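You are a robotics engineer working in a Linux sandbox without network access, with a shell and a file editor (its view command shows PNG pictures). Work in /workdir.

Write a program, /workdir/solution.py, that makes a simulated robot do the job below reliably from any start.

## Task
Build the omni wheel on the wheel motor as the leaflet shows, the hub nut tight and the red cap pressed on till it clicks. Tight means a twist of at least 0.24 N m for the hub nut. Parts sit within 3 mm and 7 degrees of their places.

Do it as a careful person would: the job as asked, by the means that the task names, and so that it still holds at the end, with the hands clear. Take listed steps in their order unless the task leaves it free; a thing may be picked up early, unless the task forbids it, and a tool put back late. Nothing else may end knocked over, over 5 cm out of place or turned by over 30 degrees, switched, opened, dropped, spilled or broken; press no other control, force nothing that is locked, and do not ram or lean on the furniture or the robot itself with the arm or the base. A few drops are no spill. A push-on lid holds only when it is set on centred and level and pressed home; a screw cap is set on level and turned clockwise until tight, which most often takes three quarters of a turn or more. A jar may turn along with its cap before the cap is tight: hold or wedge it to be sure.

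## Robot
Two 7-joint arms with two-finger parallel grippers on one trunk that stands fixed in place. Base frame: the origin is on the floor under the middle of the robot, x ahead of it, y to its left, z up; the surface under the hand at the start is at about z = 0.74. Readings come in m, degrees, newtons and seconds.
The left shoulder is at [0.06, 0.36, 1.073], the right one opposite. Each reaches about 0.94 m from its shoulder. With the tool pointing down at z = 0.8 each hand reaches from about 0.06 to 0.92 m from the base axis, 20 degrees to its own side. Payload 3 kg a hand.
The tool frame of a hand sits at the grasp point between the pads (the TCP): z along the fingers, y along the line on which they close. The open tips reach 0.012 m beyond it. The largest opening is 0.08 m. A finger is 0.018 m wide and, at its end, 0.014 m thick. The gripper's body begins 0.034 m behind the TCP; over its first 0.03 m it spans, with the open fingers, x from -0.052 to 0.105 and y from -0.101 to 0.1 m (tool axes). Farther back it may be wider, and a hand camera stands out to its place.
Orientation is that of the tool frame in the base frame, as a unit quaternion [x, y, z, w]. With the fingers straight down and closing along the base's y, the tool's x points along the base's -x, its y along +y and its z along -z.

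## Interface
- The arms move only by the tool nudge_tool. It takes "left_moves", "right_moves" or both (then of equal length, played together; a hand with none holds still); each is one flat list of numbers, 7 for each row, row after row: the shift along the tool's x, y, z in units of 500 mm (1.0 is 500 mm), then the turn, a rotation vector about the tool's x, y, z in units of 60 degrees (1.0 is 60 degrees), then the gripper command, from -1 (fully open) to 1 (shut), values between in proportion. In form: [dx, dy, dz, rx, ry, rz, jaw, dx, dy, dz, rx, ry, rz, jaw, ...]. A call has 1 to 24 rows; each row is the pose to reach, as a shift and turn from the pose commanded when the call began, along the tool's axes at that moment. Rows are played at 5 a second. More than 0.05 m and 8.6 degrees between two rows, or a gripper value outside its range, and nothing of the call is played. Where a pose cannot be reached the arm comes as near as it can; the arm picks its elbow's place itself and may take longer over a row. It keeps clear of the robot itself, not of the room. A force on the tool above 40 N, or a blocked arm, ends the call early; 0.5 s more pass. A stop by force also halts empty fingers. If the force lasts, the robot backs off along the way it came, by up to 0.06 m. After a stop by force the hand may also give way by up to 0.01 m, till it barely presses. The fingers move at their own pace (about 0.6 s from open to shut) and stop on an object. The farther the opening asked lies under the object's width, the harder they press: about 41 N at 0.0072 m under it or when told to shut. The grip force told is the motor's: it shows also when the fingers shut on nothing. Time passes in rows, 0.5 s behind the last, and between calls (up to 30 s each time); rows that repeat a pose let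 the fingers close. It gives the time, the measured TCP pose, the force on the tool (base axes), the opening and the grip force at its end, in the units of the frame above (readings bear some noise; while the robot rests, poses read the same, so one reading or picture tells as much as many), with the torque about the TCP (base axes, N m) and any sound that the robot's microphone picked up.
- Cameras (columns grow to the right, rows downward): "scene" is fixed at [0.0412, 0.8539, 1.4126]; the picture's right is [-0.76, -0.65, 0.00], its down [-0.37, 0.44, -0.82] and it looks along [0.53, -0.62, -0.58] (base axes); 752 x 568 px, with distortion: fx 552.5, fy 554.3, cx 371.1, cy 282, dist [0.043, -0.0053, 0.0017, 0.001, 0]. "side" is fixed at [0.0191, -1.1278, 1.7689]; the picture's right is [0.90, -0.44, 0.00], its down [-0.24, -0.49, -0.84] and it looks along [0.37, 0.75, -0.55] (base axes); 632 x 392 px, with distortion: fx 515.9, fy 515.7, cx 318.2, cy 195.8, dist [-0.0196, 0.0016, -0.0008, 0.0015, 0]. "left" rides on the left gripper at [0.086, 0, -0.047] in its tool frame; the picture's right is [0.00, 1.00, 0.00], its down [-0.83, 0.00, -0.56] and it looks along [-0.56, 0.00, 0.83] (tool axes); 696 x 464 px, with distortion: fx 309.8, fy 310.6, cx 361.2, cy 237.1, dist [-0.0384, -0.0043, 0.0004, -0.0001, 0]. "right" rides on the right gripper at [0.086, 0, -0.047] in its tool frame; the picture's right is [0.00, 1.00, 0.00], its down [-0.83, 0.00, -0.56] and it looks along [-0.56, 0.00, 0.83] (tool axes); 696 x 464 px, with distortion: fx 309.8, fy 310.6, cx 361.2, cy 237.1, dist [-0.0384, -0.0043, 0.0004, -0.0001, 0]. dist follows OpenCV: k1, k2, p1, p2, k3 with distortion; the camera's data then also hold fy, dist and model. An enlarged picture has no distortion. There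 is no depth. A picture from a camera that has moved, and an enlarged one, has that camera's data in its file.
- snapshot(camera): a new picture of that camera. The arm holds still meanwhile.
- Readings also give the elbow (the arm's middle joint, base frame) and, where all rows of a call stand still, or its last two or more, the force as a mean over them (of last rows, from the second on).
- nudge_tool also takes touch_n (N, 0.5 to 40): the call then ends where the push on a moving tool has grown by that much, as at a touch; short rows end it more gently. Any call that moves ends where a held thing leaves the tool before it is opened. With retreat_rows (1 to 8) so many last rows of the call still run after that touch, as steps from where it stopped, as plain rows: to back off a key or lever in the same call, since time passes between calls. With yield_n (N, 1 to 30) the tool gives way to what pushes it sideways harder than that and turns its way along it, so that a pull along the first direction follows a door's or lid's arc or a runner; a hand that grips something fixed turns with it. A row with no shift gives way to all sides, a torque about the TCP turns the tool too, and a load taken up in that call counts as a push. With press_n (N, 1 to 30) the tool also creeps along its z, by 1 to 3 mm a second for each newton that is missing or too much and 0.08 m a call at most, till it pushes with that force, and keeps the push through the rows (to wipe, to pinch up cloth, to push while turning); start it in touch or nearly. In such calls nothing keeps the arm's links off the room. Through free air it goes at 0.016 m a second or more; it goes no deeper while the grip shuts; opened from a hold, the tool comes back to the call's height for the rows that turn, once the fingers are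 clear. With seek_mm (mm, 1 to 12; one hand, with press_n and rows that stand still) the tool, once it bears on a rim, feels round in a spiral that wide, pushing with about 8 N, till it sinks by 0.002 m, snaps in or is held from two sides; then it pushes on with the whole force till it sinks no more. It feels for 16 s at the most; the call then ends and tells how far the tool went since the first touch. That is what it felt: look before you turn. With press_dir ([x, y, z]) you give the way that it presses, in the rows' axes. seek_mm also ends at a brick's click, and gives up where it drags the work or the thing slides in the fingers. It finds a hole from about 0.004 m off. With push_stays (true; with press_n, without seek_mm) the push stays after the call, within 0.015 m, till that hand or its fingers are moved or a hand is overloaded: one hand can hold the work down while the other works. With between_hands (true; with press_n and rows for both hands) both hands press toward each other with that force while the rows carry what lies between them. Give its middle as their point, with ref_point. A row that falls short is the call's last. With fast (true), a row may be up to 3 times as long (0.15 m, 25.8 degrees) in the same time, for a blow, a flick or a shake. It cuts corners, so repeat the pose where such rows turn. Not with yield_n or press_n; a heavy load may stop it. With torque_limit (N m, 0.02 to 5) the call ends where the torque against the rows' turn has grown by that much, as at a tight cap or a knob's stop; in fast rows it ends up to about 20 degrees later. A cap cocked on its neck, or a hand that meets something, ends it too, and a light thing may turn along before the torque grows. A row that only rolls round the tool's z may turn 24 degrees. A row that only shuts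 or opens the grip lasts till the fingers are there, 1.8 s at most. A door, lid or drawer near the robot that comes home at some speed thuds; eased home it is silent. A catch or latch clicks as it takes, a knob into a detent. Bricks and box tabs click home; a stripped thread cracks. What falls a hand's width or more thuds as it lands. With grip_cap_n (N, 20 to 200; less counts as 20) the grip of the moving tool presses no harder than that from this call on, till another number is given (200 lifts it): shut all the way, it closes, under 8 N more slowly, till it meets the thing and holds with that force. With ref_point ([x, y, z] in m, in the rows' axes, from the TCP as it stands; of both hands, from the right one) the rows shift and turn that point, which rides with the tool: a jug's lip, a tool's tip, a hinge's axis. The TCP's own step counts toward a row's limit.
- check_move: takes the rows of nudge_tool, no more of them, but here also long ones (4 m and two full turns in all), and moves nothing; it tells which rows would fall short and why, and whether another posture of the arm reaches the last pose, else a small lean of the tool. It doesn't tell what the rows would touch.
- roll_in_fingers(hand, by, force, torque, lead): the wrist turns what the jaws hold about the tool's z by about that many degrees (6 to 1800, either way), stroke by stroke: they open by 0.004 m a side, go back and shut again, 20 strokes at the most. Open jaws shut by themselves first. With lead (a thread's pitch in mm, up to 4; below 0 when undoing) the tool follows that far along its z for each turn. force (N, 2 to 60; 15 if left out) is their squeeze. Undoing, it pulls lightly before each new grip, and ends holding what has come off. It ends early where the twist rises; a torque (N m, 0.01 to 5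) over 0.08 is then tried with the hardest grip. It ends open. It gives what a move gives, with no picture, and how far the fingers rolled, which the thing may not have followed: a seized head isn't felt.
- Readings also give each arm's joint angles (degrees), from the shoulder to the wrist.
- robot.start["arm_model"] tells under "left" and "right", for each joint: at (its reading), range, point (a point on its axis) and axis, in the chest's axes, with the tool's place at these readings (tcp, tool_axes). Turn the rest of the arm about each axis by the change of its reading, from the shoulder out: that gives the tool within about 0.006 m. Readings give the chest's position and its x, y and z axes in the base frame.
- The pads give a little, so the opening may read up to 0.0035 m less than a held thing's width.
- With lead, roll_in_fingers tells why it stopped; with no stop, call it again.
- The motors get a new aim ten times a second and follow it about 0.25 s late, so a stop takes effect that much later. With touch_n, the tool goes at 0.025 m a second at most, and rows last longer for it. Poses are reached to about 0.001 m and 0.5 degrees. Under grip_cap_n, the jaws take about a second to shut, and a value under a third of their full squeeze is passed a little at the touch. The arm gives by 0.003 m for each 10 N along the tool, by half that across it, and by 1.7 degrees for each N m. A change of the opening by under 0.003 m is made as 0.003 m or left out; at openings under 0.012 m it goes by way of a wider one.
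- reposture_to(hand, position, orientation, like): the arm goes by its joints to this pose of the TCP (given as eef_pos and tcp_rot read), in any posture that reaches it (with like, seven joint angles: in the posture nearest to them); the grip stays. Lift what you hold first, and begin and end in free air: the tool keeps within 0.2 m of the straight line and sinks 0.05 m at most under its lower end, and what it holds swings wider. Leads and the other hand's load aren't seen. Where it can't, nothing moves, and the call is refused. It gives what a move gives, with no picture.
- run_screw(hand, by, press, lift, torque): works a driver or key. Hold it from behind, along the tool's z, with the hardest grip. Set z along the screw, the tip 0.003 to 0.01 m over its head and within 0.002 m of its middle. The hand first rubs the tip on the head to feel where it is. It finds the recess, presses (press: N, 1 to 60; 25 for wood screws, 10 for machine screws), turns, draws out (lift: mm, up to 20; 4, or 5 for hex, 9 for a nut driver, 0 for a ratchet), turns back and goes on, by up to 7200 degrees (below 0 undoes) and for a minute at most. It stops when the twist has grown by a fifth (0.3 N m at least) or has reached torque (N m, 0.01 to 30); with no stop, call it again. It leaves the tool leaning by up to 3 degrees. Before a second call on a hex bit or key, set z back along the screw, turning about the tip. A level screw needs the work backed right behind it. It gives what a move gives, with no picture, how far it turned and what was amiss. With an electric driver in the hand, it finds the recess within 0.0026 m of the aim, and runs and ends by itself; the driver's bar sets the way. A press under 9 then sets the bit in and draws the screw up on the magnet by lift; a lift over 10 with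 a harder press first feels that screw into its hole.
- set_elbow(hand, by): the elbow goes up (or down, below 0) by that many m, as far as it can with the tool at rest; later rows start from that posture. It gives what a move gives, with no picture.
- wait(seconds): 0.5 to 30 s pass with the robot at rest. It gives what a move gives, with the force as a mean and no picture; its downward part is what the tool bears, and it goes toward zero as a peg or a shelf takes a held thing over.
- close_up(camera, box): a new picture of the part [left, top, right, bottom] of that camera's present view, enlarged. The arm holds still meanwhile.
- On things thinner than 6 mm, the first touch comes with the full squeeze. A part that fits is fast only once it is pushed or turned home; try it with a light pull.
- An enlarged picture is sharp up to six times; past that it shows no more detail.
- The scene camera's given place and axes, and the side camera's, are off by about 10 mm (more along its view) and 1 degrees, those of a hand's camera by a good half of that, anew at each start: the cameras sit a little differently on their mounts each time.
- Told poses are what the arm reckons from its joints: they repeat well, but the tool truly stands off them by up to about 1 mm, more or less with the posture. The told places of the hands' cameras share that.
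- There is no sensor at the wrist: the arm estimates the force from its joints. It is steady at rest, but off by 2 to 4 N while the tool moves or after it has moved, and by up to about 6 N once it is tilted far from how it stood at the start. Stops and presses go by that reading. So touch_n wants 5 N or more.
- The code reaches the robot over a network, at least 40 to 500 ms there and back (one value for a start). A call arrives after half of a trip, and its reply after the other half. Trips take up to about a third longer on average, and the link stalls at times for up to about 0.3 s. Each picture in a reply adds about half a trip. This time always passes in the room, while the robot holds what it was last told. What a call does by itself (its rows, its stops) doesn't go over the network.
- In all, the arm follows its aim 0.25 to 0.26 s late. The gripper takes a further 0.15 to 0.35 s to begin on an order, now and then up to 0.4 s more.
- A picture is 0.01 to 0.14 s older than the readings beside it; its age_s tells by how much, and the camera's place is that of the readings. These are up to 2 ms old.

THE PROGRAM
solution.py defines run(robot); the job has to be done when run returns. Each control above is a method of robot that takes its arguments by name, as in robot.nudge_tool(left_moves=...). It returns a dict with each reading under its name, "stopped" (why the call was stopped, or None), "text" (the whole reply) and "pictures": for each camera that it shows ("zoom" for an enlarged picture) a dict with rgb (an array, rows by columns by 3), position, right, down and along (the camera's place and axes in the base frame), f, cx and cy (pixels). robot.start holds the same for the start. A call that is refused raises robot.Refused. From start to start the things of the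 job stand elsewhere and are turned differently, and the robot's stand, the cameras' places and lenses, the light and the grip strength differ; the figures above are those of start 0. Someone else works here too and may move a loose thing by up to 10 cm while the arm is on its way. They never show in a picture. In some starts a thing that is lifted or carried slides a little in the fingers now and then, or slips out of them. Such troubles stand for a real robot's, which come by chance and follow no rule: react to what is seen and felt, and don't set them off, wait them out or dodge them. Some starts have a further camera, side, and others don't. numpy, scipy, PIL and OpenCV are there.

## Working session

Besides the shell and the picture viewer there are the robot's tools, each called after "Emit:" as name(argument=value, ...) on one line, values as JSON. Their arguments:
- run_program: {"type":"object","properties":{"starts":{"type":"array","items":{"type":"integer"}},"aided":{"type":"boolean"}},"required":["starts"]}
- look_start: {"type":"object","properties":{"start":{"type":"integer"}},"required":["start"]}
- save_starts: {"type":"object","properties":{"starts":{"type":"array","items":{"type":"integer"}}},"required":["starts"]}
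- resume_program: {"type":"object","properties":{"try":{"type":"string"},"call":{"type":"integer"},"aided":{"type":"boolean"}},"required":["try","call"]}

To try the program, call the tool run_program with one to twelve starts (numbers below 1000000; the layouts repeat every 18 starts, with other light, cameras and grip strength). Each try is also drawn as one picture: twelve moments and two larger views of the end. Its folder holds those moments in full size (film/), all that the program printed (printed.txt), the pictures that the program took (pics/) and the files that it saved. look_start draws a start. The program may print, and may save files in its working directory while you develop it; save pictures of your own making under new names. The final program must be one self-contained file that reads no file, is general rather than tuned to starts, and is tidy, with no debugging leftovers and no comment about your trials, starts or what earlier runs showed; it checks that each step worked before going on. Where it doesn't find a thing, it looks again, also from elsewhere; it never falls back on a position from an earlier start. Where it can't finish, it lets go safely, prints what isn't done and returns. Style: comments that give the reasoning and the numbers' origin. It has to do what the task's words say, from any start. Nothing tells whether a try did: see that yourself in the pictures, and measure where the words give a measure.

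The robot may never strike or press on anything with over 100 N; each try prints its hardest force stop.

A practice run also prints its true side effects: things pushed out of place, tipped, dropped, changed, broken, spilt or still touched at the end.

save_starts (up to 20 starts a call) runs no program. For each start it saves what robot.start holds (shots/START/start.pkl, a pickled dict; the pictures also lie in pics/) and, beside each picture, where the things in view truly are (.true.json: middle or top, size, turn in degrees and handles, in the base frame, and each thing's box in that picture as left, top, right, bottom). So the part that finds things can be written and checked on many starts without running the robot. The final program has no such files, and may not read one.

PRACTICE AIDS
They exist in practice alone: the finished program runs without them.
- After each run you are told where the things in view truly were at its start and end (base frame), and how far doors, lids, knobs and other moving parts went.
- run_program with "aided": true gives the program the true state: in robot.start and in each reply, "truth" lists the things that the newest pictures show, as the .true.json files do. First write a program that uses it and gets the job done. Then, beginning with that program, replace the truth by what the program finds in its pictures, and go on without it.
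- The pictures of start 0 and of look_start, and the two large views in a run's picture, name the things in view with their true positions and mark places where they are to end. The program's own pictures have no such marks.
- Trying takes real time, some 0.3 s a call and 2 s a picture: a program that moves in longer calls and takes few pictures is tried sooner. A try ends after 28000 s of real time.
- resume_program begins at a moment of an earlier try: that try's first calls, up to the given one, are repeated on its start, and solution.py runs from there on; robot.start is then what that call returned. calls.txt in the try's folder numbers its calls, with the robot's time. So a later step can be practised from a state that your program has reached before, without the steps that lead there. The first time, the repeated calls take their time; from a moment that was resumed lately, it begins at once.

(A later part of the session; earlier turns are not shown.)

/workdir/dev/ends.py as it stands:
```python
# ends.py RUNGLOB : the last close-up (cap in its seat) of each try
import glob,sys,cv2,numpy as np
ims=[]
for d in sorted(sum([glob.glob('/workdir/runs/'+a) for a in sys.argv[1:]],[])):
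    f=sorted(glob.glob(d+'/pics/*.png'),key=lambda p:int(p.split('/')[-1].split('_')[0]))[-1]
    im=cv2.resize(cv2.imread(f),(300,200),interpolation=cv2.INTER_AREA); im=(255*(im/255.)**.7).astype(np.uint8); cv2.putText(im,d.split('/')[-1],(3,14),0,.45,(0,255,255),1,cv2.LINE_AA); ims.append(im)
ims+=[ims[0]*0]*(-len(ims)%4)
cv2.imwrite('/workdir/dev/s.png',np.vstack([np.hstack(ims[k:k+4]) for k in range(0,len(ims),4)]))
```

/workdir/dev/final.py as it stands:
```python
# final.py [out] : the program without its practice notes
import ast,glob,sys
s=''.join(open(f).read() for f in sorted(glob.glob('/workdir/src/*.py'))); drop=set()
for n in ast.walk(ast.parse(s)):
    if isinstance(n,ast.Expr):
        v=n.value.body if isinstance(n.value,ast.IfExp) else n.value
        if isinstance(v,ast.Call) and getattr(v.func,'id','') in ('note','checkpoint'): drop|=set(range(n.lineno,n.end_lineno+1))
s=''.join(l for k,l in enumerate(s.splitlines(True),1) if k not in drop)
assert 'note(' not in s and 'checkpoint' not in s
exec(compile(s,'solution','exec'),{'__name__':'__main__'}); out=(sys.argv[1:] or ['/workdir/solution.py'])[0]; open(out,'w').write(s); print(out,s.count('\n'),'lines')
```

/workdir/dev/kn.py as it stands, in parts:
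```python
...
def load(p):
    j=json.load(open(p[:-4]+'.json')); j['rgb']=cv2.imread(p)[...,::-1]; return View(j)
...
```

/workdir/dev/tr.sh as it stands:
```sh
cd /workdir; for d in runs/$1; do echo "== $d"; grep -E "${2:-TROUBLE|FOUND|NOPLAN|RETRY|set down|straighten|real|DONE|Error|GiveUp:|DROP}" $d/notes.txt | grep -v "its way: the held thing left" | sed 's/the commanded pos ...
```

Emit:
run_program(starts=[66,67,68,69,70,71,72,73,74,75,76,77])

```text
start 66: the program ran to its end; ended at 884 s after 543 calls; force stops 0; side effects: none; picture: runs/037_start66/film.png
truly, at the start (base frame, m): blue star plate middle [0.438, 0.185, 0.746], turned 170.0 degrees; white star plate middle [0.573, 0.44, 0.751], turned 178.0 degrees; orange star plate middle [0.63, 0.238, 0.747], turned -104.0 degrees; rubber roller middle [0.485, -0.1, 0.759], turned -9.0 degrees; rubber roller middle [0.479, -0.142, 0.759], turned -9.0 degrees; rubber roller middle [0.472, -0.183, 0.759], turned -9.0 degrees; rubber roller middle [0.466, -0.225, 0.759], turned -9.0 degrees; rubber roller middle [0.459, -0.266, 0.759], turned -9.0 degrees; rubber roller middle [0.453, -0.308, 0.759], turned -9.0 degrees; rubber roller middle [0.552, -0.111, 0.759], turned -9.0 degrees; rubber roller middle [0.546, -0.152, 0.759], turned -9.0 degrees; rubber roller middle [0.539, -0.194, 0.759], turned -9.0 degrees; rubber roller middle [0.533, -0.235, 0.759], turned -9.0 degrees; rubber roller middle [0.526, -0.277, 0.759], turned -9.0 degrees; rubber roller middle [0.52, -0.318, 0.759], turned -9.0 degrees; drive dowel middle [0.83, -0.176, 0.772], turned -97.0 degrees
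truly, at the end (base frame, m): blue star plate middle [0.615, 0.04, 0.798], turned 91.0 degrees; white star plate middle [0.615, 0.04, 0.815], turned 91.0 degrees; orange star plate middle [0.615, 0.04, 0.833], turned -89.0 degrees; rubber roller middle [0.644, 0.094, 0.801], turned -29.0 degrees; rubber roller middle [0.553, 0.039, 0.801], turned -88.0 degrees; rubber roller middle [0.676, 0.041, 0.801], turned 91.0 degrees; rubber roller middle [0.582, 0.093, 0.801], turned -148.0 degrees; rubber roller middle [0.669, 0.01, 0.823], turned 61.0 degrees; rubber roller middle [0.668, 0.072, 0.823], turned 121.0 degrees; rubber roller middle [0.585, -0.014, 0.801], turned -29.0 degrees; rubber roller middle [0.613, 0.102, 0.823], turned 1.0 degrees; rubber roller middle [0.561, 0.07, 0.823], turned -119.0 degrees; rubber roller middle [0.563, 0.008, 0.823], turned -59.0 degrees; rubber roller middle [0.616, -0.022, 0.823], turned 1.0 degrees; rubber roller middle [0.647, -0.013, 0.801], turned 32.0 degrees; drive dowel middle [0.615, 0.021, 0.81], turned -58.0 degrees
The wheel is built, the nut is tight and the cap has clicked.

start 67: the program ran to its end; ended at 1044 s after 519 calls; force stops 0; side effects: none; picture: runs/037_start67/film.png
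truly, at the start (base frame, m): blue star plate middle [0.426, 0.197, 0.746], turned 47.0 degrees; white star plate middle [0.423, 0.498, 0.751], turned -75.0 degrees; orange star plate middle [0.675, 0.395, 0.747], turned -117.0 degrees; rubber roller middle [0.433, -0.038, 0.759], turned -13.0 degrees; rubber roller middle [0.423, -0.079, 0.759], turned -13.0 degrees; rubber roller middle [0.413, -0.12, 0.759], turned -13.0 degrees; rubber roller middle [0.403, -0.161, 0.759], turned -13.0 degrees; rubber roller middle [0.394, -0.202, 0.759], turned -13.0 degrees; rubber roller middle [0.384, -0.242, 0.759], turned -13.0 degrees; rubber roller middle [0.499, -0.054, 0.759], turned -13.0 degrees; rubber roller middle [0.489, -0.095, 0.759], turned -13.0 degrees; rubber roller middle [0.479, -0.136, 0.759], turned -13.0 degrees; rubber roller middle [0.47, -0.177, 0.759], turned -13.0 degrees; rubber roller middle [0.46, -0.217, 0.759], turned -13.0 degrees; rubber roller middle [0.45, -0.258, 0.759], turned -13.0 degrees; drive dowel middle [0.669, -0.159, 0.772], turned -78.0 degrees
truly, at the end (base frame, m): blue star plate middle [0.565, 0.09, 0.798], turned 91.0 degrees; white star plate middle [0.565, 0.09, 0.815], turned -89.0 degrees; orange star plate middle [0.565, 0.09, 0.833], turned -89.0 degrees; rubber roller middle [0.596, 0.037, 0.801], turned 31.0 degrees; rubber roller middle [0.503, 0.09, 0.801], turned -89.0 degrees; rubber roller middle [0.534, 0.143, 0.801], turned -149.0 degrees; rubber roller middle [0.511, 0.119, 0.823], turned 61.0 degrees; rubber roller middle [0.512, 0.058, 0.823], turned -59.0 degrees; rubber roller middle [0.619, 0.059, 0.823], turned 61.0 degrees; rubber roller middle [0.535, 0.036, 0.801], turned -29.0 degrees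; rubber roller middle [0.564, 0.151, 0.823], turned 1.0 degrees; rubber roller middle [0.618, 0.121, 0.823], turned -59.0 degrees; rubber roller middle [0.627, 0.091, 0.801], turned 91.0 degrees; rubber roller middle [0.596, 0.144, 0.801], turned 151.0 degrees; rubber roller middle [0.566, 0.028, 0.823], turned 1.0 degrees; drive dowel middle [0.565, 0.071, 0.81], turned -14.0 degrees
The wheel is built, the nut is tight and the cap has clicked.

start 68: the program ran to its end; ended at 1096 s after 545 calls; force stops 0; side effects: none; picture: runs/037_start68/film.png
truly, at the start (base frame, m): blue star plate middle [0.481, 0.317, 0.746], turned -112.0 degrees; white star plate middle [0.785, 0.345, 0.751], turned 73.0 degrees; orange star plate middle [0.748, 0.528, 0.747], turned 89.0 degrees; rubber roller middle [0.493, 0.122, 0.759], turned 2.0 degrees; rubber roller middle [0.494, 0.08, 0.759], turned 2.0 degrees; rubber roller middle [0.495, 0.038, 0.759], turned 2.0 degrees; rubber roller middle [0.496, -0.004, 0.759], turned 2.0 degrees; rubber roller middle [0.498, -0.046, 0.759], turned 2.0 degrees; rubber roller middle [0.499, -0.088, 0.759], turned 2.0 degrees; rubber roller middle [0.56, 0.124, 0.759], turned 2.0 degrees; rubber roller middle [0.562, 0.082, 0.759], turned 2.0 degrees; rubber roller middle [0.563, 0.04, 0.759], turned 2.0 degrees; rubber roller middle [0.564, -0.002, 0.759], turned 2.0 degrees; rubber roller middle [0.566, -0.044, 0.759], turned 2.0 degrees; rubber roller middle [0.567, -0.086, 0.759], turned 2.0 degrees; drive dowel middle [0.811, -0.088, 0.772], turned -128.0 degrees
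truly, at the end (base frame, m): blue star plate middle [0.665, 0.19, 0.798], turned -91.0 degrees; white star plate middle [0.665, 0.19, 0.815], turned 89.0 degrees; orange star plate middle [0.665, 0.19, 0.833], turned 89.0 degrees; rubber roller middle [0.727, 0.189, 0.801], turned -91.0 degrees; rubber roller middle [0.633, 0.137, 0.801], turned 149.0 degrees; rubber roller middle [0.666, 0.252, 0.823], turned -1.0 degrees; rubber roller middle [0.612, 0.222, 0.823], turned 59.0 degrees; rubber roller middle [0.719, 0.22, 0.823], turned -61.0 degrees; rubber roller middle [0.695, 0.136, 0.801], turned 29.0 degrees; rubber roller middle [0.636, 0.244, 0.801], turned 29.0 degrees; rubber roller middle [0.697, 0.243, 0.801], turned -31.0 degrees; rubber roller middle [0.604, 0.192, 0.801], turned 89.0 degrees; rubber roller middle [0.611, 0.161, 0.823], turned 119.0 degrees; rubber roller middle [0.718, 0.159, 0.823], turned -121.0 degrees; rubber roller middle [0.664, 0.128, 0.823], turned -1.0 degrees; drive dowel middle [0.665, 0.209, 0.81], turned -148.0 degrees
The wheel is built, the nut is tight and the cap has clicked.

start 69: the program ran to its end; ended at 1044 s after 563 calls; force stops 0; side effects: none; picture: runs/037_start69/film.png
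truly, at the start (base frame, m): blue star plate middle [0.495, 0.245, 0.746], turned 115.0 degrees; white star plate middle [0.495, 0.531, 0.751], turned -14.0 degrees; orange star plate middle [0.682, 0.418, 0.747], turned -7.0 degrees; rubber roller middle [0.579, -0.081, 0.759], turned -12.0 degrees; rubber roller middle [0.57, -0.122, 0.759], turned -12.0 degrees; rubber roller middle [0.562, -0.163, 0.759], turned -12.0 degrees; rubber roller middle [0.554, -0.204, 0.759], turned -12.0 degrees; rubber roller middle [0.545, -0.245, 0.759], turned -12.0 degrees; rubber roller middle [0.537, -0.286, 0.759], turned -12.0 degrees; rubber roller middle [0.646, -0.094, 0.759], turned -12.0 degrees; rubber roller middle [0.637, -0.135, 0.759], turned -12.0 degrees; rubber roller middle [0.629, -0.177, 0.759], turned -12.0 degrees; rubber roller middle [0.62, -0.218, 0.759], turned -12.0 degrees; rubber roller middle [0.612, -0.259, 0.759], turned -12.0 degrees; rubber roller middle [0.603, -0.3, 0.759], turned -12.0 degrees; drive dowel middle [0.733, -0.219, 0.772], turned -83.0 degrees
truly, at the end (base frame, m): blue star plate middle [0.615, 0.09, 0.798], turned 91.0 degrees; white star plate middle [0.615, 0.09, 0.815], turned -89.0 degrees; orange star plate middle [0.615, 0.09, 0.833], turned -89.0 degrees; rubber roller middle [0.586, 0.035, 0.801], turned -29.0 degrees; rubber roller middle [0.645, 0.144, 0.801], turned -29.0 degrees; rubber roller middle [0.583, 0.142, 0.801], turned -149.0 degrees; rubber roller middle [0.553, 0.088, 0.801], turned -89.0 degrees; rubber roller middle [0.677, 0.091, 0.801], turned 91.0 degrees; rubber roller middle [0.647, 0.037, 0.801], turned 31.0 degrees; rubber roller middle [0.614, 0.152, 0.823], turned 2.0 degrees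; rubber roller middle [0.561, 0.12, 0.823], turned 62.0 degrees; rubber roller middle [0.668, 0.123, 0.823], turned 121.0 degrees; rubber roller middle [0.563, 0.058, 0.823], turned -59.0 degrees; rubber roller middle [0.669, 0.06, 0.823], turned 61.0 degrees; rubber roller middle [0.616, 0.029, 0.823], turned 1.0 degrees; drive dowel middle [0.615, 0.071, 0.81], turned -96.0 degrees
The wheel is built, the nut is tight and the cap has clicked.

start 70: the program ran to its end; ended at 1133 s after 592 calls; force stops 0; side effects: none; picture: runs/037_start70/film.png
truly, at the start (base frame, m): blue star plate middle [0.468, 0.152, 0.746], turned -85.0 degrees; white star plate middle [0.414, 0.436, 0.751], turned 164.0 degrees; orange star plate middle [0.772, 0.307, 0.747], turned -21.0 degrees; rubber roller middle [0.452, -0.162, 0.759], turned 32.0 degrees; rubber roller middle [0.475, -0.198, 0.759], turned 32.0 degrees; rubber roller middle [0.497, -0.233, 0.759], turned 32.0 degrees; rubber roller middle [0.519, -0.269, 0.759], turned 32.0 degrees; rubber roller middle [0.541, -0.305, 0.759], turned 32.0 degrees; rubber roller middle [0.563, -0.34, 0.759], turned 32.0 degrees; rubber roller middle [0.51, -0.126, 0.759], turned 32.0 degrees; rubber roller middle [0.532, -0.162, 0.759], turned 32.0 degrees; rubber roller middle [0.554, -0.197, 0.759], turned 32.0 degrees; rubber roller middle [0.577, -0.233, 0.759], turned 32.0 degrees; rubber roller middle [0.599, -0.269, 0.759], turned 32.0 degrees; rubber roller middle [0.621, -0.304, 0.759], turned 32.0 degrees; drive dowel middle [0.741, -0.282, 0.772], turned -103.0 degrees
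truly, at the end (base frame, m): blue star plate middle [0.615, 0.04, 0.798], turned -90.0 degrees; white star plate middle [0.615, 0.04, 0.815], turned 90.0 degrees; orange star plate middle [0.615, 0.04, 0.833], turned -89.0 degrees; rubber roller middle [0.646, -0.014, 0.801], turned 30.0 degrees; rubber roller middle [0.584, -0.014, 0.801], turned -30.0 degrees; rubber roller middle [0.677, 0.039, 0.801], turned 90.0 degrees; rubber roller middle [0.553, 0.04, 0.801], turned 90.0 degrees; rubber roller middle [0.584, 0.093, 0.801], turned 30.0 degrees; rubber roller middle [0.669, 0.009, 0.823], turned 60.0 degrees; rubber roller middle [0.646, 0.093, 0.801], turned -30.0 degrees; rubber roller middle [0.561, 0.07, 0.823], turned 60.0 degrees; rubber roller middle [0.615, 0.101, 0.823], turned 0.0 degrees; rubber roller middle [0.616, -0.022, 0.823], turned 0.0 degrees; rubber roller middle [0.562, 0.008, 0.823], turned 120.0 degrees; rubber roller middle [0.668, 0.071, 0.823], turned 120.0 degrees; drive dowel middle [0.615, 0.021, 0.81], turned -105.0 degrees
The wheel is built, the nut is tight and the cap has clicked.

start 71: the program ran to its end; ended at 970 s after 520 calls; force stops 0; side effects: none; picture: runs/037_start71/film.png
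truly, at the start (base frame, m): blue star plate middle [0.352, 0.238, 0.746], turned -33.0 degrees; white star plate middle [0.391, 0.55, 0.751], turned 142.0 degrees; orange star plate middle [0.666, 0.448, 0.747], turned -6.0 degrees; rubber roller middle [0.529, 0.088, 0.759], turned -5.0 degrees; rubber roller middle [0.525, 0.046, 0.759], turned -5.0 degrees; rubber roller middle [0.521, 0.005, 0.759], turned -5.0 degrees; rubber roller middle [0.518, -0.037, 0.759], turned -5.0 degrees; rubber roller middle [0.514, -0.079, 0.759], turned -5.0 degrees; rubber roller middle [0.51, -0.121, 0.759], turned -5.0 degrees; rubber roller middle [0.597, 0.082, 0.759], turned -5.0 degrees; rubber roller middle [0.593, 0.04, 0.759], turned -5.0 degrees; rubber roller middle [0.589, -0.001, 0.759], turned -5.0 degrees; rubber roller middle [0.585, -0.043, 0.759], turned -5.0 degrees; rubber roller middle [0.582, -0.085, 0.759], turned -5.0 degrees; rubber roller middle [0.578, -0.127, 0.759], turned -5.0 degrees; drive dowel middle [0.736, 0.009, 0.772], turned -119.0 degrees
truly, at the end (base frame, m): blue star plate middle [0.565, 0.19, 0.798], turned -89.0 degrees; white star plate middle [0.565, 0.19, 0.815], turned 91.0 degrees; orange star plate middle [0.565, 0.19, 0.833], turned -90.0 degrees; rubber roller middle [0.595, 0.244, 0.801], turned -30.0 degrees; rubber roller middle [0.503, 0.189, 0.801], turned 90.0 degrees; rubber roller middle [0.564, 0.252, 0.823], turned 0.0 degrees; rubber roller middle [0.511, 0.22, 0.823], turned 60.0 degrees; rubber roller middle [0.627, 0.19, 0.801], turned 91.0 degrees; rubber roller middle [0.596, 0.137, 0.801], turned 31.0 degrees; rubber roller middle [0.533, 0.243, 0.801], turned 31.0 degrees; rubber roller middle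 [0.534, 0.136, 0.801], turned -29.0 degrees; rubber roller middle [0.618, 0.221, 0.823], turned -60.0 degrees; rubber roller middle [0.511, 0.158, 0.823], turned 120.0 degrees; rubber roller middle [0.618, 0.159, 0.823], turned 61.0 degrees; rubber roller middle [0.566, 0.128, 0.823], turned 1.0 degrees; drive dowel middle [0.565, 0.209, 0.81], turned -120.0 degrees
The wheel is built, the nut is tight and the cap has clicked.

start 72: the program ran to its end; ended at 961 s after 592 calls; force stops 1, the hardest at 40 N; side effects: none; picture: runs/037_start72/film.png
truly, at the start (base frame, m): blue star plate middle [0.691, 0.386, 0.746], turned 96.0 degrees; white star plate middle [0.584, 0.601, 0.751], turned -107.0 degrees; orange star plate middle [0.882, 0.511, 0.747], turned -74.0 degrees; rubber roller middle [0.514, 0.022, 0.759], turned 18.0 degrees; rubber roller middle [0.527, -0.018, 0.759], turned 18.0 degrees; rubber roller middle [0.539, -0.058, 0.759], turned 18.0 degrees; rubber roller middle [0.552, -0.098, 0.759], turned 18.0 degrees; rubber roller middle [0.565, -0.138, 0.759], turned 18.0 degrees; rubber roller middle [0.578, -0.178, 0.759], turned 18.0 degrees; rubber roller middle [0.579, 0.043, 0.759], turned 18.0 degrees; rubber roller middle [0.591, 0.003, 0.759], turned 18.0 degrees; rubber roller middle [0.604, -0.037, 0.759], turned 18.0 degrees; rubber roller middle [0.617, -0.077, 0.759], turned 18.0 degrees; rubber roller middle [0.63, -0.117, 0.759], turned 18.0 degrees; rubber roller middle [0.643, -0.157, 0.759], turned 18.0 degrees; drive dowel middle [0.818, -0.004, 0.772], turned -89.0 degrees
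truly, at the end (base frame, m): blue star plate middle [0.715, 0.189, 0.798], turned 91.0 degrees; white star plate middle [0.715, 0.19, 0.815], turned -89.0 degrees; orange star plate middle [0.716, 0.19, 0.833], turned -89.0 degrees; rubber roller middle [0.684, 0.243, 0.801], turned 30.0 degrees; rubber roller middle [0.653, 0.189, 0.801], turned 91.0 degrees; rubber roller middle [0.685, 0.135, 0.801], turned 151.0 degrees; rubber roller middle [0.662, 0.22, 0.823], turned 61.0 degrees; rubber roller middle [0.662, 0.159, 0.823], turned 121.0 degrees; rubber roller middle [0.769, 0.159, 0.823], turned -119.0 degrees; rubber roller middle [0.745, 0.244, 0.801], turned -29.0 degrees; rubber roller middle [0.777, 0.191, 0.801], turned -89.0 degrees; rubber roller middle [0.747, 0.137, 0.801], turned -150.0 degrees; rubber roller middle [0.715, 0.251, 0.823], turned 1.0 degrees; rubber roller middle [0.768, 0.221, 0.823], turned -59.0 degrees; rubber roller middle [0.715, 0.128, 0.823], turned -179.0 degrees; drive dowel middle [0.715, 0.171, 0.81], turned -14.0 degrees
The wheel is built, the nut is tight and the cap has clicked.

start 73: the program ran to its end; ended at 971 s after 568 calls; force stops 0; side effects: none; picture: runs/037_start73/film.png
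truly, at the start (base frame, m): blue star plate middle [0.478, 0.143, 0.746], turned -64.0 degrees; white star plate middle [0.493, 0.356, 0.751], turned -99.0 degrees; orange star plate middle [0.732, 0.248, 0.747], turned 156.0 degrees; rubber roller middle [0.565, -0.174, 0.759], turned -2.0 degrees; rubber roller middle [0.564, -0.216, 0.759], turned -2.0 degrees; rubber roller middle [0.562, -0.258, 0.759], turned -2.0 degrees; rubber roller middle [0.56, -0.3, 0.759], turned -2.0 degrees; rubber roller middle [0.559, -0.342, 0.759], turned -2.0 degrees; rubber roller middle [0.557, -0.384, 0.759], turned -2.0 degrees; rubber roller middle [0.633, -0.176, 0.759], turned -2.0 degrees; rubber roller middle [0.632, -0.218, 0.759], turned -2.0 degrees; rubber roller middle [0.63, -0.26, 0.759], turned -2.0 degrees; rubber roller middle [0.628, -0.302, 0.759], turned -2.0 degrees; rubber roller middle [0.627, -0.344, 0.759], turned -2.0 degrees; rubber roller middle [0.625, -0.386, 0.759], turned -2.0 degrees; drive dowel middle [0.712, -0.333, 0.772], turned -54.0 degrees
truly, at the end (base frame, m): blue star plate middle [0.615, -0.01, 0.798], turned -92.0 degrees; white star plate middle [0.615, -0.01, 0.815], turned -92.0 degrees; orange star plate middle [0.615, -0.01, 0.833], turned 88.0 degrees; rubber roller middle [0.581, -0.062, 0.801], turned -33.0 degrees; rubber roller middle [0.648, 0.042, 0.801], turned -32.0 degrees; rubber roller middle [0.613, -0.072, 0.823], turned -2.0 degrees; rubber roller middle [0.553, -0.008, 0.801], turned -92.0 degrees; rubber roller middle [0.586, 0.044, 0.801], turned 28.0 degrees; rubber roller middle [0.677, -0.013, 0.801], turned 87.0 degrees; rubber roller middle [0.643, -0.065, 0.801], turned 28.0 degrees; rubber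 roller middle [0.617, 0.051, 0.823], turned 178.0 degrees; rubber roller middle [0.563, 0.022, 0.823], turned -122.0 degrees; rubber roller middle [0.561, -0.04, 0.823], turned -63.0 degrees; rubber roller middle [0.67, 0.018, 0.823], turned 118.0 degrees; rubber roller middle [0.667, -0.043, 0.823], turned 58.0 degrees; drive dowel middle [0.615, 0.009, 0.81], turned -33.0 degrees
The wheel is built, the nut is tight and the cap has clicked.

start 74: the program ran to its end; ended at 864 s after 553 calls; force stops 0; side effects: none; picture: runs/037_start74/film.png
truly, at the start (base frame, m): blue star plate middle [0.517, 0.227, 0.746], turned 90.0 degrees; white star plate middle [0.557, 0.485, 0.751], turned -107.0 degrees; orange star plate middle [0.767, 0.385, 0.747], turned -74.0 degrees; rubber roller middle [0.507, -0.005, 0.759], turned 4.0 degrees; rubber roller middle [0.51, -0.046, 0.759], turned 4.0 degrees; rubber roller middle [0.513, -0.088, 0.759], turned 4.0 degrees; rubber roller middle [0.516, -0.13, 0.759], turned 4.0 degrees; rubber roller middle [0.519, -0.172, 0.759], turned 4.0 degrees; rubber roller middle [0.521, -0.214, 0.759], turned 4.0 degrees; rubber roller middle [0.575, 0.0, 0.759], turned 4.0 degrees; rubber roller middle [0.578, -0.042, 0.759], turned 4.0 degrees; rubber roller middle [0.581, -0.084, 0.759], turned 4.0 degrees; rubber roller middle [0.583, -0.125, 0.759], turned 4.0 degrees; rubber roller middle [0.586, -0.167, 0.759], turned 4.0 degrees; rubber roller middle [0.589, -0.209, 0.759], turned 4.0 degrees; drive dowel middle [0.716, -0.111, 0.772], turned -95.0 degrees
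truly, at the end (base frame, m): blue star plate middle [0.665, 0.14, 0.798], turned 90.0 degrees; white star plate middle [0.665, 0.14, 0.815], turned -90.0 degrees; orange star plate middle [0.665, 0.14, 0.833], turned -90.0 degrees; rubber roller middle [0.696, 0.194, 0.801], turned -30.0 degrees; rubber roller middle [0.603, 0.141, 0.801], turned 90.0 degrees; rubber roller middle [0.726, 0.141, 0.801], turned -90.0 degrees; rubber roller middle [0.611, 0.171, 0.823], turned 60.0 degrees; rubber roller middle [0.696, 0.087, 0.801], turned 30.0 degrees; rubber roller middle [0.634, 0.087, 0.801], turned -30.0 degrees; rubber roller middle [0.635, 0.194, 0.801], turned 30.0 degrees; rubber roller middle [0.665, 0.202, 0.823], turned 0.0 degrees; rubber roller middle [0.718, 0.172, 0.823], turned -60.0 degrees; rubber roller middle [0.611, 0.109, 0.823], turned 120.0 degrees; rubber roller middle [0.719, 0.109, 0.823], turned -120.0 degrees; rubber roller middle [0.665, 0.079, 0.823], turned 0.0 degrees; drive dowel middle [0.665, 0.121, 0.81], turned -44.0 degrees
The wheel is built, the nut is tight and the cap has clicked.

start 75: the program ran to its end; ended at 992 s after 598 calls; force stops 0; side effects: none; picture: runs/037_start75/film.png
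truly, at the start (base frame, m): blue star plate middle [0.458, 0.175, 0.746], turned 85.0 degrees; white star plate middle [0.534, 0.472, 0.751], turned 91.0 degrees; orange star plate middle [0.668, 0.28, 0.747], turned -83.0 degrees; rubber roller middle [0.494, -0.147, 0.759], turned 8.0 degrees; rubber roller middle [0.5, -0.188, 0.759], turned 8.0 degrees; rubber roller middle [0.506, -0.23, 0.759], turned 8.0 degrees; rubber roller middle [0.512, -0.272, 0.759], turned 8.0 degrees; rubber roller middle [0.518, -0.313, 0.759], turned 8.0 degrees; rubber roller middle [0.524, -0.355, 0.759], turned 8.0 degrees; rubber roller middle [0.561, -0.137, 0.759], turned 8.0 degrees; rubber roller middle [0.567, -0.179, 0.759], turned 8.0 degrees; rubber roller middle [0.573, -0.22, 0.759], turned 8.0 degrees; rubber roller middle [0.579, -0.262, 0.759], turned 8.0 degrees; rubber roller middle [0.585, -0.303, 0.759], turned 8.0 degrees; rubber roller middle [0.591, -0.345, 0.759], turned 8.0 degrees; drive dowel middle [0.69, -0.14, 0.772], turned -59.0 degrees
truly, at the end (base frame, m): blue star plate middle [0.565, 0.04, 0.798], turned 89.0 degrees; white star plate middle [0.565, 0.04, 0.815], turned 90.0 degrees; orange star plate middle [0.565, 0.04, 0.833], turned -90.0 degrees; rubber roller middle [0.565, 0.102, 0.823], turned 0.0 degrees; rubber roller middle [0.534, -0.013, 0.801], turned -31.0 degrees; rubber roller middle [0.503, 0.04, 0.801], turned -91.0 degrees; rubber roller middle [0.597, 0.093, 0.801], turned 149.0 degrees; rubber roller middle [0.535, 0.094, 0.801], turned 29.0 degrees; rubber roller middle [0.627, 0.039, 0.801], turned 89.0 degrees; rubber roller middle [0.596, -0.014, 0.801], turned 29.0 degrees; rubber roller middle [0.512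, 0.071, 0.823], turned 60.0 degrees; rubber roller middle [0.565, -0.022, 0.823], turned 0.0 degrees; rubber roller middle [0.511, 0.009, 0.823], turned -60.0 degrees; rubber roller middle [0.619, 0.009, 0.823], turned 60.0 degrees; rubber roller middle [0.619, 0.07, 0.823], turned 120.0 degrees; drive dowel middle [0.565, 0.021, 0.81], turned 0.0 degrees
The wheel is built, the nut is tight and the cap has clicked.

start 76: the program ran to its end; ended at 1338 s after 652 calls; force stops 0; side effects: none; picture: runs/037_start76/film.png
truly, at the start (base frame, m): blue star plate middle [0.625, 0.246, 0.746], turned 149.0 degrees; white star plate middle [0.633, 0.461, 0.751], turned -138.0 degrees; orange star plate middle [0.911, 0.338, 0.747], turned -61.0 degrees; rubber roller middle [0.615, -0.15, 0.759], turned 7.0 degrees; rubber roller middle [0.62, -0.191, 0.759], turned 7.0 degrees; rubber roller middle [0.624, -0.233, 0.759], turned 7.0 degrees; rubber roller middle [0.629, -0.275, 0.759], turned 7.0 degrees; rubber roller middle [0.634, -0.317, 0.759], turned 7.0 degrees; rubber roller middle [0.639, -0.358, 0.759], turned 7.0 degrees; rubber roller middle [0.682, -0.142, 0.759], turned 7.0 degrees; rubber roller middle [0.687, -0.184, 0.759], turned 7.0 degrees; rubber roller middle [0.692, -0.225, 0.759], turned 7.0 degrees; rubber roller middle [0.697, -0.267, 0.759], turned 7.0 degrees; rubber roller middle [0.702, -0.309, 0.759], turned 7.0 degrees; rubber roller middle [0.706, -0.35, 0.759], turned 7.0 degrees; drive dowel middle [0.798, -0.249, 0.772], turned -82.0 degrees
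truly, at the end (base frame, m): blue star plate middle [0.665, 0.04, 0.798], turned 92.0 degrees; white star plate middle [0.665, 0.04, 0.815], turned -87.0 degrees; orange star plate middle [0.665, 0.04, 0.833], turned -87.0 degrees; rubber roller middle [0.631, 0.092, 0.801], turned 33.0 degrees; rubber roller middle [0.637, -0.015, 0.801], turned -28.0 degrees; rubber roller middle [0.603, 0.037, 0.801], turned -87.0 degrees; rubber roller middle [0.668, -0.022, 0.823], turned 3.0 degrees; rubber roller middle [0.727, 0.043, 0.801], turned 92.0 degrees; rubber roller middle [0.694, 0.094, 0.801], turned 153.0 degrees; rubber roller middle [0.699, -0.013, 0.801], turned 33.0 degrees; rubber roller middle [0.613, 0.006, 0.823], turned -57.0 degrees; rubber roller middle [0.662, 0.101, 0.823], turned 3.0 degrees; rubber roller middle [0.717, 0.073, 0.823], turned 123.0 degrees; rubber roller middle [0.72, 0.011, 0.823], turned 63.0 degrees; rubber roller middle [0.61, 0.068, 0.823], turned 63.0 degrees; drive dowel middle [0.665, 0.059, 0.81], turned 148.0 degrees
The wheel is built, the nut is tight and the cap has clicked.

start 77: the program ran to its end; ended at 915 s after 555 calls; force stops 0; side effects: none; picture: runs/037_start77/film.png
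truly, at the start (base frame, m): blue star plate middle [0.436, 0.177, 0.746], turned -100.0 degrees; white star plate middle [0.478, 0.422, 0.751], turned 93.0 degrees; orange star plate middle [0.745, 0.294, 0.747], turned 99.0 degrees; rubber roller middle [0.52, -0.048, 0.759], turned -14.0 degrees; rubber roller middle [0.51, -0.089, 0.759], turned -14.0 degrees; rubber roller middle [0.5, -0.129, 0.759], turned -14.0 degrees; rubber roller middle [0.49, -0.17, 0.759], turned -14.0 degrees; rubber roller middle [0.481, -0.211, 0.759], turned -14.0 degrees; rubber roller middle [0.471, -0.252, 0.759], turned -14.0 degrees; rubber roller middle [0.586, -0.064, 0.759], turned -14.0 degrees; rubber roller middle [0.576, -0.104, 0.759], turned -14.0 degrees; rubber roller middle [0.566, -0.145, 0.759], turned -14.0 degrees; rubber roller middle [0.556, -0.186, 0.759], turned -14.0 degrees; rubber roller middle [0.547, -0.227, 0.759], turned -14.0 degrees; rubber roller middle [0.537, -0.268, 0.759], turned -14.0 degrees; drive dowel middle [0.673, -0.276, 0.772], turned -62.0 degrees
truly, at the end (base frame, m): blue star plate middle [0.615, 0.04, 0.798], turned -91.0 degrees; white star plate middle [0.615, 0.04, 0.815], turned 88.0 degrees; orange star plate middle [0.615, 0.04, 0.833], turned 88.0 degrees; rubber roller middle [0.644, -0.015, 0.801], turned 28.0 degrees; rubber roller middle [0.677, 0.038, 0.801], turned 89.0 degrees; rubber roller middle [0.648, 0.092, 0.801], turned -31.0 degrees; rubber roller middle [0.617, 0.102, 0.823], turned -2.0 degrees; rubber roller middle [0.585, 0.094, 0.801], turned -152.0 degrees; rubber roller middle [0.613, -0.022, 0.823], turned -2.0 degrees; rubber roller middle [0.583, -0.013, 0.801], turned -31.0 degrees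; rubber roller middle [0.553, 0.041, 0.801], turned -92.0 degrees; rubber roller middle [0.563, 0.073, 0.823], turned -122.0 degrees; rubber roller middle [0.669, 0.069, 0.823], turned 118.0 degrees; rubber roller middle [0.56, 0.011, 0.823], turned -62.0 degrees; rubber roller middle [0.667, 0.007, 0.823], turned 58.0 degrees; drive dowel middle [0.615, 0.059, 0.81], turned -31.0 degrees
The wheel is built, the nut is tight and the cap has clicked.
```

```bash
cd /workdir; sh dev/tr.sh '037*'; for d in runs/037*; do echo $d grip $(grep -h "  grip " $d/notes.txt | tail -1 | awk '{print $5}') $(grep -h "fingers rolled" $d/notes.txt | sed 's/.*rolled: \([0-9]*\).*strokes: \([0-9]*\)/\1(\2)/; s/ | stopped.*/T/' | tr '\n' ' '); grep -h wring $d/notes.txt | cut -c1-120; done; python3 dev/ends.py '037*'
```

```text
== runs/037_start66
48  set down cap [390. -80. 738.] y-120.0 t0.0
232  straighten right [ 13. -46. -38. 147. -27. 74. 12.]
415  straighten right [ 11. -46. -37. 148. -26. 73. 12.]
543  DONE
543  real 1091 cpu 79
== runs/037_start67
519  DONE
519  real 1092 cpu 66
== runs/037_start68
48  set down spacer [ 410. -160. 739.4] y-75.0 t0.0
371  straighten left [ -2. -40. -26. 148. -18. 70. 4.]
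486  straighten right [ -2. -41. -27. 148. -18. 71. 4.]
545  DONE
545  real 1171 cpu 78
== runs/037_start69
48  set down cap [ 450. -100. 739.5] y-75.0 t0.0
97  straighten right [ 1. -41. -29. 147. -19. 71. 5.]
233  straighten right [ 6. -42. -32. 147. -22. 72. 8.]
450  TROUBLE the left in row 4 (left hand): the held thing left the tool;
457  straighten left [ 3. -42. -30. 148. -21. 71. 6.]
461  FOUND spacer [ 784.1 -127.1 740.6] y-30.0 t0.0 None
563  DONE
563  real 1170 cpu 89
== runs/037_start70
49  set down spacer [ 390. -240. 739.3] y-90.0 t0.0
231  straighten right [ 13. -47. -38. 147. -28. 74. 12.]
470  TROUBLE the fingers are 0 mm apart, which doesn't fit the nut
491  FOUND nut [ 731.4 -114. 738.2] y151.8 t0.0 None
591  straighten right [ 4. -43. -31. 148. -22. 72. 7.]
592  DONE
592  real 1299 cpu 113
== runs/037_start71
349  straighten left [ 12. -46. -37. 147. -27. 74. 12.]
520  DONE
520  real 1080 cpu 68
== runs/037_start72
47  set down nut [430. -80. 740.3] y-75.0 t0.0
66  set down cap [510. 140. 740.3] y-120.0 t0.0
168  TROUBLE the left in row 14 (left hand): the held thing left the tool;
177  FOUND roller [610.1 151.9 751.4] y-99.9 t90.0 None
485  straighten left [-66. -41. 29. 148. 19. 71. -30.]
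512  straighten right [ 2. -42. -30. 148. -20. 71. 6.]
592  DONE
592  real 1187 cpu 105
== runs/037_start73
98  TROUBLE the blue plate hasn't gone home
237  straighten right [ 8. -44. -35. 147. -24. 73. 9.]
273  TROUBLE the left in row 12 (left hand): the held thing left the tool;
282  FOUND white plate [541.5 211.2 741.1] y84.4 t0.2 None
441  straighten right [ 31. -60. -49. 145. -41. 85. 26.]
568  DONE
568  real 1123 cpu 94
== runs/037_start74
47  set down spacer [410. -80. 739.3] y-90.0 t0.0
99  TROUBLE the blue plate isn't where it was
110  FOUND blue plate [528.9 283.6 739.8] y90.4 t0.0 None
381  straighten left [ 4. -43. -31. 148. -22. 72. 8.]
405  straighten right [ 5. -43. -32. 147. -22. 72. 8.]
553  DONE
553  real 1052 cpu 85
== runs/037_start75
48  set down spacer [390. -40. 738.4] y-90.0 t0.0
66  set down nut [ 390. -140. 738.4] y-120.0 t0.0
341  straighten left [ -3. -40. -25. 148. -17. 70. 3.]
354  TROUBLE the right in row 8 (right hand): the held thing left the tool;
363  FOUND roller [565.5 -88.4 750.7] y0.1 t90.0 None
420  TROUBLE the fingers are 0 mm apart, which doesn't fit the roller
435  FOUND roller [510.7 9.9 823.6] y142.1 t90.2 motor
598  DONE
598  real 1182 cpu 146
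== runs/037_start76
49  set down spacer [410. 60. 739.6] y45.0 t0.0
63  TROUBLE the right in row 18 (right hand): the held thing left the tool;
78  FOUND dowel [740.9 -89.8 744. ] y-55.7 t90.0 None
78  NOPLAN dowel
94  set down dowel [490. -80. 743.6] y135.0 t90.0
108  TROUBLE the right in row 22 (right hand): the held thing left the tool;
118  FOUND dowel [465.5 7. 745. ] y108.3 t90.0 None
211  straighten left [ 2. -42. -29. 148. -20. 71. 6.]
338  TROUBLE the left in row 11 (left hand): the held thing left the tool;
347  FOUND white plate [644.8 254.7 740.7] y65.3 t0.1 None
505  straighten right [ 27. -57. -47. 146. -38. 82. 22.]
626  straighten right [ -3. -41. -26. 148. -17. 70. 3.]
652  DONE
652  real 1416 cpu 197
== runs/037_start77
48  set down spacer [430. 0. 737.9] y90.0 t0.0
66  set down cap [ 670. -160. 737.9] y30.0 t0.0
247  straighten right [ 7. -44. -34. 148. -24. 73. 9.]
430  straighten right [ 6. -43. -33. 148. -23. 72. 8.]
555  DONE
555  real 1079 cpu 90
runs/037_start66 grip [-0.4 1080(7) 1080(7)
516 844s   wring [32.7 32.7 32.7 33.  33.6 33.6 33.3 32.7 33.3 33.6 33.3 32.7] [-1.  -1.4  1.1] 
runs/037_start67 grip [ 1080(7) 1080(7)
492 991s   wring [33.1 33.1 33.5 33.7 33.1 32.8 32.8 33.5 33.7 33.3 32.8 33.1] [0.5 0.2 1.5] 
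runs/037_start68 grip [-0.1 1080(7) 1080(7)
517 1044s   wring [32.6 32.6 32.6 32.8 33.5 33.6 33.2 32.6 33.4 33.6 33.4 32.8] [ 3.1 -1.6  0.7] 
runs/037_start69 grip [0.2 1070(7) 1070(7)
536 1000s   wring [33.6 33.6 33.6 33.6 33.3 32.8 32.5 32.5 32.5 33.3 33.6 33.3] [-0.9  0.2 -1.3] 
runs/037_start70 grip [-0.2 1060(7) 1060(7) 1(2)T
543 1042s   wring [33.5 33.5 33.5 33.5 33.5 33.5 33.5 33.5 33.5 33.5 32.8 32.8] [ 2.2  0.5 -1. ] 
563 1080s   wring [33.5 33.5 33.1 32.8 32.8 33.5 33.5 33.1 32.8 33.1 33.5 33.5] [-1.9 -1.2  3.1] 
runs/037_start71 grip [-0.3 1080(7) 1080(7)
493 922s   wring [33.7 33.7 33.3 32.7 32.7 32.7 33.3 33.7 33.3 32.7 33.3 33.7] [0.6 1.5 0.1] 
runs/037_start72 grip [-0.9 1070(7) 1070(7)
565 923s   wring [33.5 33.5 33.5 33.5 33.5 33.5 33.8 33.5 32.7 32.7 32.9 33.5] [-1.3 -0.2  1.1] 
runs/037_start73 grip [-0.3 1070(7) 1080(7)
540 927s   wring [33.1 33.1 33.1 33.1 33.5 33.5 33.1 32.8 32.8 33.5 33.5 33.1] [ 0.1  1.4 -1.7] 
runs/037_start74 grip [ 1080(7) 1080(7)
525 822s   wring [32.8 32.8 32.8 32.8 33.5 33.5 33.5 32.8 33.1 33.5 33.5 32.8] [-2.3  4.7  1.4] 
runs/037_start75 grip [-0.2 1080(7) 1080(7)
570 952s   wring [32.6 32.6 32.6 32.6 32.6 33.3 33.7 32.9 32.6 33.3 33.7 33.3] [ 0.9 -1.4  0.5] 
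runs/037_start76 grip [ 1060(7) 1060(7) 22(2)T
603 1240s   wring [33.6 33.6 33.6 33.6 33.6 33.6 33.6 33.  32.6 32.6 32.6 33. ] [ 3.   2.1 -0.3] 
623 1284s   wring [33.6 33.  32.6 33.3 33.6 33.3 32.6 33.3 33.6 33.6 33.  33. ] [ 0.3 -0.7  1.4] 
runs/037_start77 grip [ 1060(7) 1060(7)
528 873s   wring [33.3 33.3 33.3 33.3 33.3 33.  32.7 32.7 32.7 32.7 33.  33.6] [ 0.3 -0.1 -3.3] 
```

View /workdir/dev/s.png

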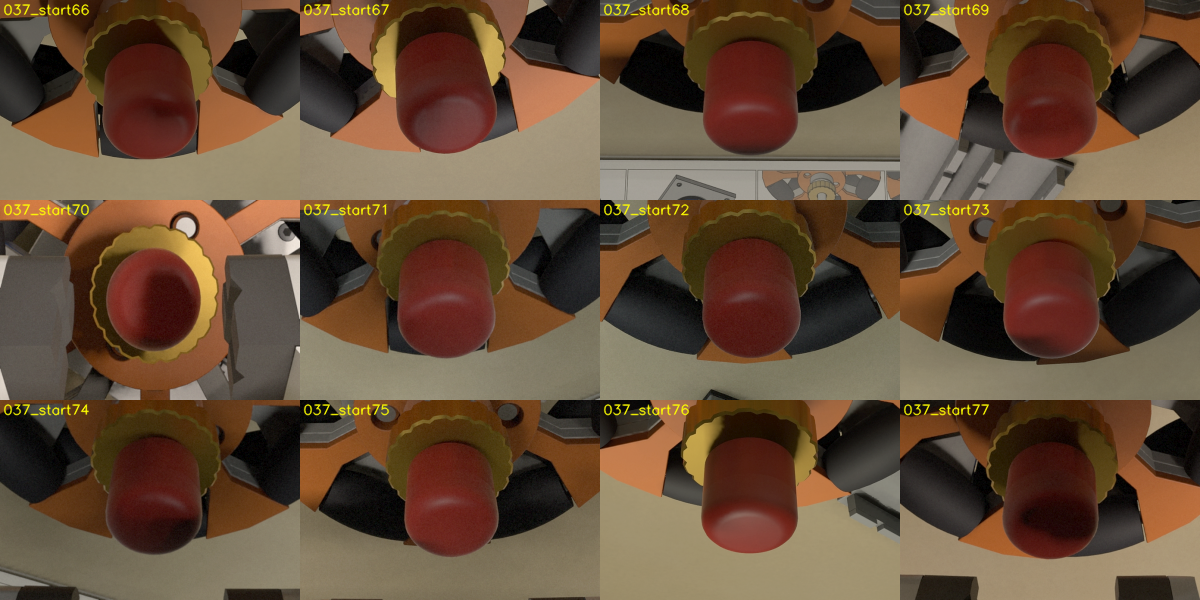

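```bash
cd /workdir && grep -m1 -B9 -A6 "stops so far" runs/037_start72/notes.txt | cut -c1-260; echo; grep -B7 "0 mm apart" runs/037_start70/notes.txt runs/037_start75/notes.txt -h | cut -c1-200; echo; grep -B10 -A12 "hasn't gone home" runs/037_start73/notes.txt | cut -c1-170
```

```text
446 614s   grip 35.1 [-0.2  0.  -0.2] [-0.9 -0.9  1. ]
452 625s   hold 0.97 [-0.1  0.   0.   0.   0.  -0.1]
453 625s   wheel white plate 0.84 [715.7 190.1 804.7] y-89.4 t0.2
456 630s   in roller [-0.4 -0.3  0.5] [-1.1  1.6  1.5]
460 634s   seated roller 0.80 [-0.5 -0.4  0.6  0.  -0.2 -0.4]
460 634s === checkpoint
460 634s STEP orange plate 1
461 634s plan orange plate left cost 2.61 of 6 -164/20 -179/20
466 645s   confirm 0.88 [882.2 511.2 740.3] y105.8 t0.2 moved [-1.5  0.7  0.3]
469 650s    TEXT stops so far: 1, the hardest at 40 N | stopped in row 3 (left hand): the force on the tool passed its limit at 40 N (the readings are from after the stop); the commanded pose is now the measured one
470 651s    TEXT stops so far: 1, the hardest at 40 N
470 651s   grip 8.1 [-1.   0.2 -0.1] [-0.9  0.9  2.2]
471 652s    TEXT stops so far: 1, the hardest at 40 N
473 657s    TEXT stops so far: 1, the hardest at 40 N
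474 658s    TEXT stops so far: 1, the hardest at 40 N
475 658s   hold 0.88 [-2.4  0.1 -0.9 -0.2  0.   0.1]

456 740s   in spacer [-0.1  0.1  0.2] [ 0.9 -1.2  1.6]
460 745s   seated spacer 0.99 [-0.2  0.5  0.7 -0.1  0.1 -0. ]
460 745s === checkpoint
460 745s STEP nut 1
461 745s plan nut left cost 2.01 of 504 150/12 -180/12
466 756s   confirm 0.76 [770.4 -27.7 741. ] y0.0 t0.1 moved [-2.8 -1.6  2.1]
470 763s   grip 0.0 [-0.9  0.5 -0.3] [-2.5 -1.7  1.9]
470 763s TROUBLE the fingers are 0 mm apart, which doesn't fit the nut
--
407 570s   seated roller 0.86 [ 0.4 -0.2  0.6 -0.2  0.1 -0.3]
407 570s === checkpoint
407 570s STEP roller 11
408 570s plan roller right cost 1.36 of 8 98/0 29/0
412 574s   holder 0.83 [ 542.5 -246.3  741.3] y8.2 t0.3
412 574s   confirm 0.73 [ 579.3 -262.2  760.3] y93.1 t90.0 moved [ 0.   0.  -0.1]
416 580s   grip 34.8 [-0.6 -0.4  0.1] [-0.2  0.6 -1.1]
420 588s TROUBLE the fingers are 0 mm apart, which doesn't fit the roller

76 109s   seated dowel 0.96 [-0.2  0.2  1.   0.6  0.2 -0. ]
76 109s === checkpoint
76 109s STEP blue plate 1
77 109s plan blue plate right cost 1.26 of 24 56/0 30/0
81 117s   confirm 0.90 [477.8 142.5 739.5] y116.1 t0.1 moved [-0.2 -2.   0.1]
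85 123s   grip 8.6 [ 0.3  0.8 -0.2] [0.  2.7 0.8]
90 129s   hold 0.88 [-1.6 -0.2 -0.3  0.  -0.1 -0.4]
91 129s   wheel motor 0.83 [614.5 -10.3 738.8] y90.0 t0.1
94 138s   in blue plate [0.  0.2 0.9] [-2.8 -0.9  4.3]
98 143s   seated blue plate 0.89 [-0.1 -0.4  0.9  0.1 -0.1 -2. ]
98 143s TROUBLE the blue plate hasn't gone home
98 143s === checkpoint
102 148s STEP blue plate 1
103 148s plan blue plate right cost 1.37 of 24 28/0 30/0
107 152s   confirm 0.86 [614.2 -10.9 791.5] y-92.0 t0.2 moved [-0.1 -0.  -0.2]
111 158s   grip 8.6 [-0.3  0.1 -0.3] [-0.8  1.2 -1.3]
116 162s   hold 0.89 [-0.6 -0.  -0.4  0.2  0.2  0. ]
117 162s   wheel motor 0.82 [614.5 -10.5 738.7] y90.0 t0.1
120 171s    TEXT stopped in row 24 (right hand): touch
120 171s   in blue plate [ 0.  -0.2  1.1] [-0.1  2.4 -0.3]
124 175s   seated blue plate 0.88 [-0.3  0.6  0.9  0.  -0.1 -0.4]
124 175s === checkpoint
124 175s STEP roller 1
```

```bash
cd /workdir && python3 - <<'EOF'
import pickle
L=pickle.load(open('/workdir/runs/037_start72/log.pkl','rb'))
for i in range(464,473):
    n,a,r=L[i]
    if 'left_eef_pos' in r: print(i,n,r['left_eef_pos'],r['left_joint angles'],r['left_contact_force'])
EOF
grep -H -o "hardest at [0-9]* N" runs/0[2-3]*/notes.txt | sort -u
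```

```text
464 nudge_tool [0.8426, 0.4988, 0.7951] [-29.9, 62.2, 26.5, 74.7, -43.7, 31.7, -150.2] [-0.5, 0.3, 0.3]
465 wait [0.8425, 0.4989, 0.7953] [-29.9, 62.2, 26.5, 74.7, -43.7, 31.6, -150.1] [-0.7, 0.0, 1.0]
467 nudge_tool [0.8423, 0.4998, 0.7807] [-29.1, 63.9, 25.5, 73.5, -44.3, 31.1, -149.8] [-2.0, -0.1, 0.5]
468 nudge_tool [0.8419, 0.4992, 0.7675] [-29.0, 65.5, 25.3, 72.6, -44.3, 30.2, -149.9] [-2.3, 2.0, 0.3]
469 nudge_tool [0.8408, 0.4999, 0.7551] [-28.4, 66.7, 24.5, 71.8, -44.8, 29.8, -149.6] [-0.5, 0.9, 2.9]
470 nudge_tool [0.8407, 0.4999, 0.7551] [-28.4, 66.7, 24.5, 71.8, -44.7, 29.8, -149.6] [-0.9, 0.9, 2.2]
471 nudge_tool [0.8412, 0.4997, 0.7844] [-29.3, 63.2, 25.6, 74.1, -43.9, 31.4, -149.9] [-2.6, -0.8, -0.1]
runs/034_start60/notes.txt:hardest at 40 N
runs/037_start72/notes.txt:hardest at 40 N
```

```bash
cd /workdir && python3 dev/final.py && python3 dev/lint.py solution.py && grep -n "open(\|pickle\|print(\|imwrite" solution.py; sed -n '/def nut_height/,/def lacking/p' solution.py; md5sum solution.py
```

```text
/workdir/solution.py 2208 lines
const _
def run
undefined []
670:def footprint(half, yaw, grown):
688:        inner = footprint(half, yaw, 0)
689:        rim = footprint(half, yaw, 16) - footprint(half, yaw, 5)
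2202:        print(f"Giving up: {reason}.")
2206:        print("Not done:", "; ".join(builder.undone()))
2208:        print("The wheel is built, the nut is tight and the cap has clicked.")
    def nut_height(self, arm, nut):
        """How far the nut is above the spacer."""
        seat = self.stacked("nut")
        view = arm.picture(ball(seat[:3, 3] + 0.012 * UP, 0.03))
        T, support = search(nut.shape, [raised(seat, z * MM) for z in range(-2, 20)], disc_of_shifts(MM, MM), MM,
                            [view], leeway([0.3, 0.3, 2], [1, 1, 0.1]), self.bench.blinds(nut))
        if support < FOUND:
            raise Trouble("the nut isn't seen on the shaft")
        nut.pose = raised(seat, T[2, 3] - seat[2, 3])
        return T[2, 3] - seat[2, 3]

    def tighten(self):
        bench, nut = self.bench, self.built("nut")[0]
        plan = first_in_reach(bench, [plan for plan in options(bench, [nut], [nut.pose]) if plan.grip.cost == 0])
        if not plan:
            raise Trouble("no hand can get over the nut")
        arm, upright = plan.arm, inv(self.stacked("nut")[:3, :3]) @ nut.pose[:3, :3]
        pick = pose(upright) @ plan.pick
        bench.travel(arm, raised(nut.pose @ plan.pick, 0.03), plan.grip.opening)
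        arm.rest()
        self.measure_wheel(arm)
        height = self.nut_height(arm, nut)
        for _ in range(8):
            arm.home_in(nut.pose @ pick)
            arm.roll(by=float(np.clip(360 * height / (LEAD * MM), 90, 1080)), force=25, torque=NUT_TWIST, lead=LEAD)
            height = self.nut_height(arm, nut)
            if height < 3 * MM:
                arm.home_in(nut.pose @ pick)
                self.tight = self.wring(arm)
            if self.tight:
                arm.go(raised(arm.aim, 0.04), step=0.015)
                return
        raise Trouble("the nut doesn't come tight")

    @staticmethod
    def wring(arm):
        """The twist reading may be 0.1 N m off, so turn on slowly. True if the nut holds and the fingers slip.

        They slip at about 0.015 N m for each newton of squeeze, which is 0.3 N m even at half the rated 41 N.
        Riding over the knurl pries them apart by 0.8 mm; on a nut that turns along they stay as they are."""
        wide, openings = arm.jaw, []
        arm.set_jaw(0, grip_cap_n=30)  # no harder, to spare the thread
        for _ in range(12):
            arm.play([arm.aim @ turn("z", angle) for angle in (3.5, 7)])
            openings.append(arm.opening)
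        arm.set_jaw(wide)
        return bool((openings - np.minimum.accumulate(openings)).max() > 0.5 * MM)

    def lacking(self):
4adb9493eb02319e14b0ffd182f79ab8  solution.py
```

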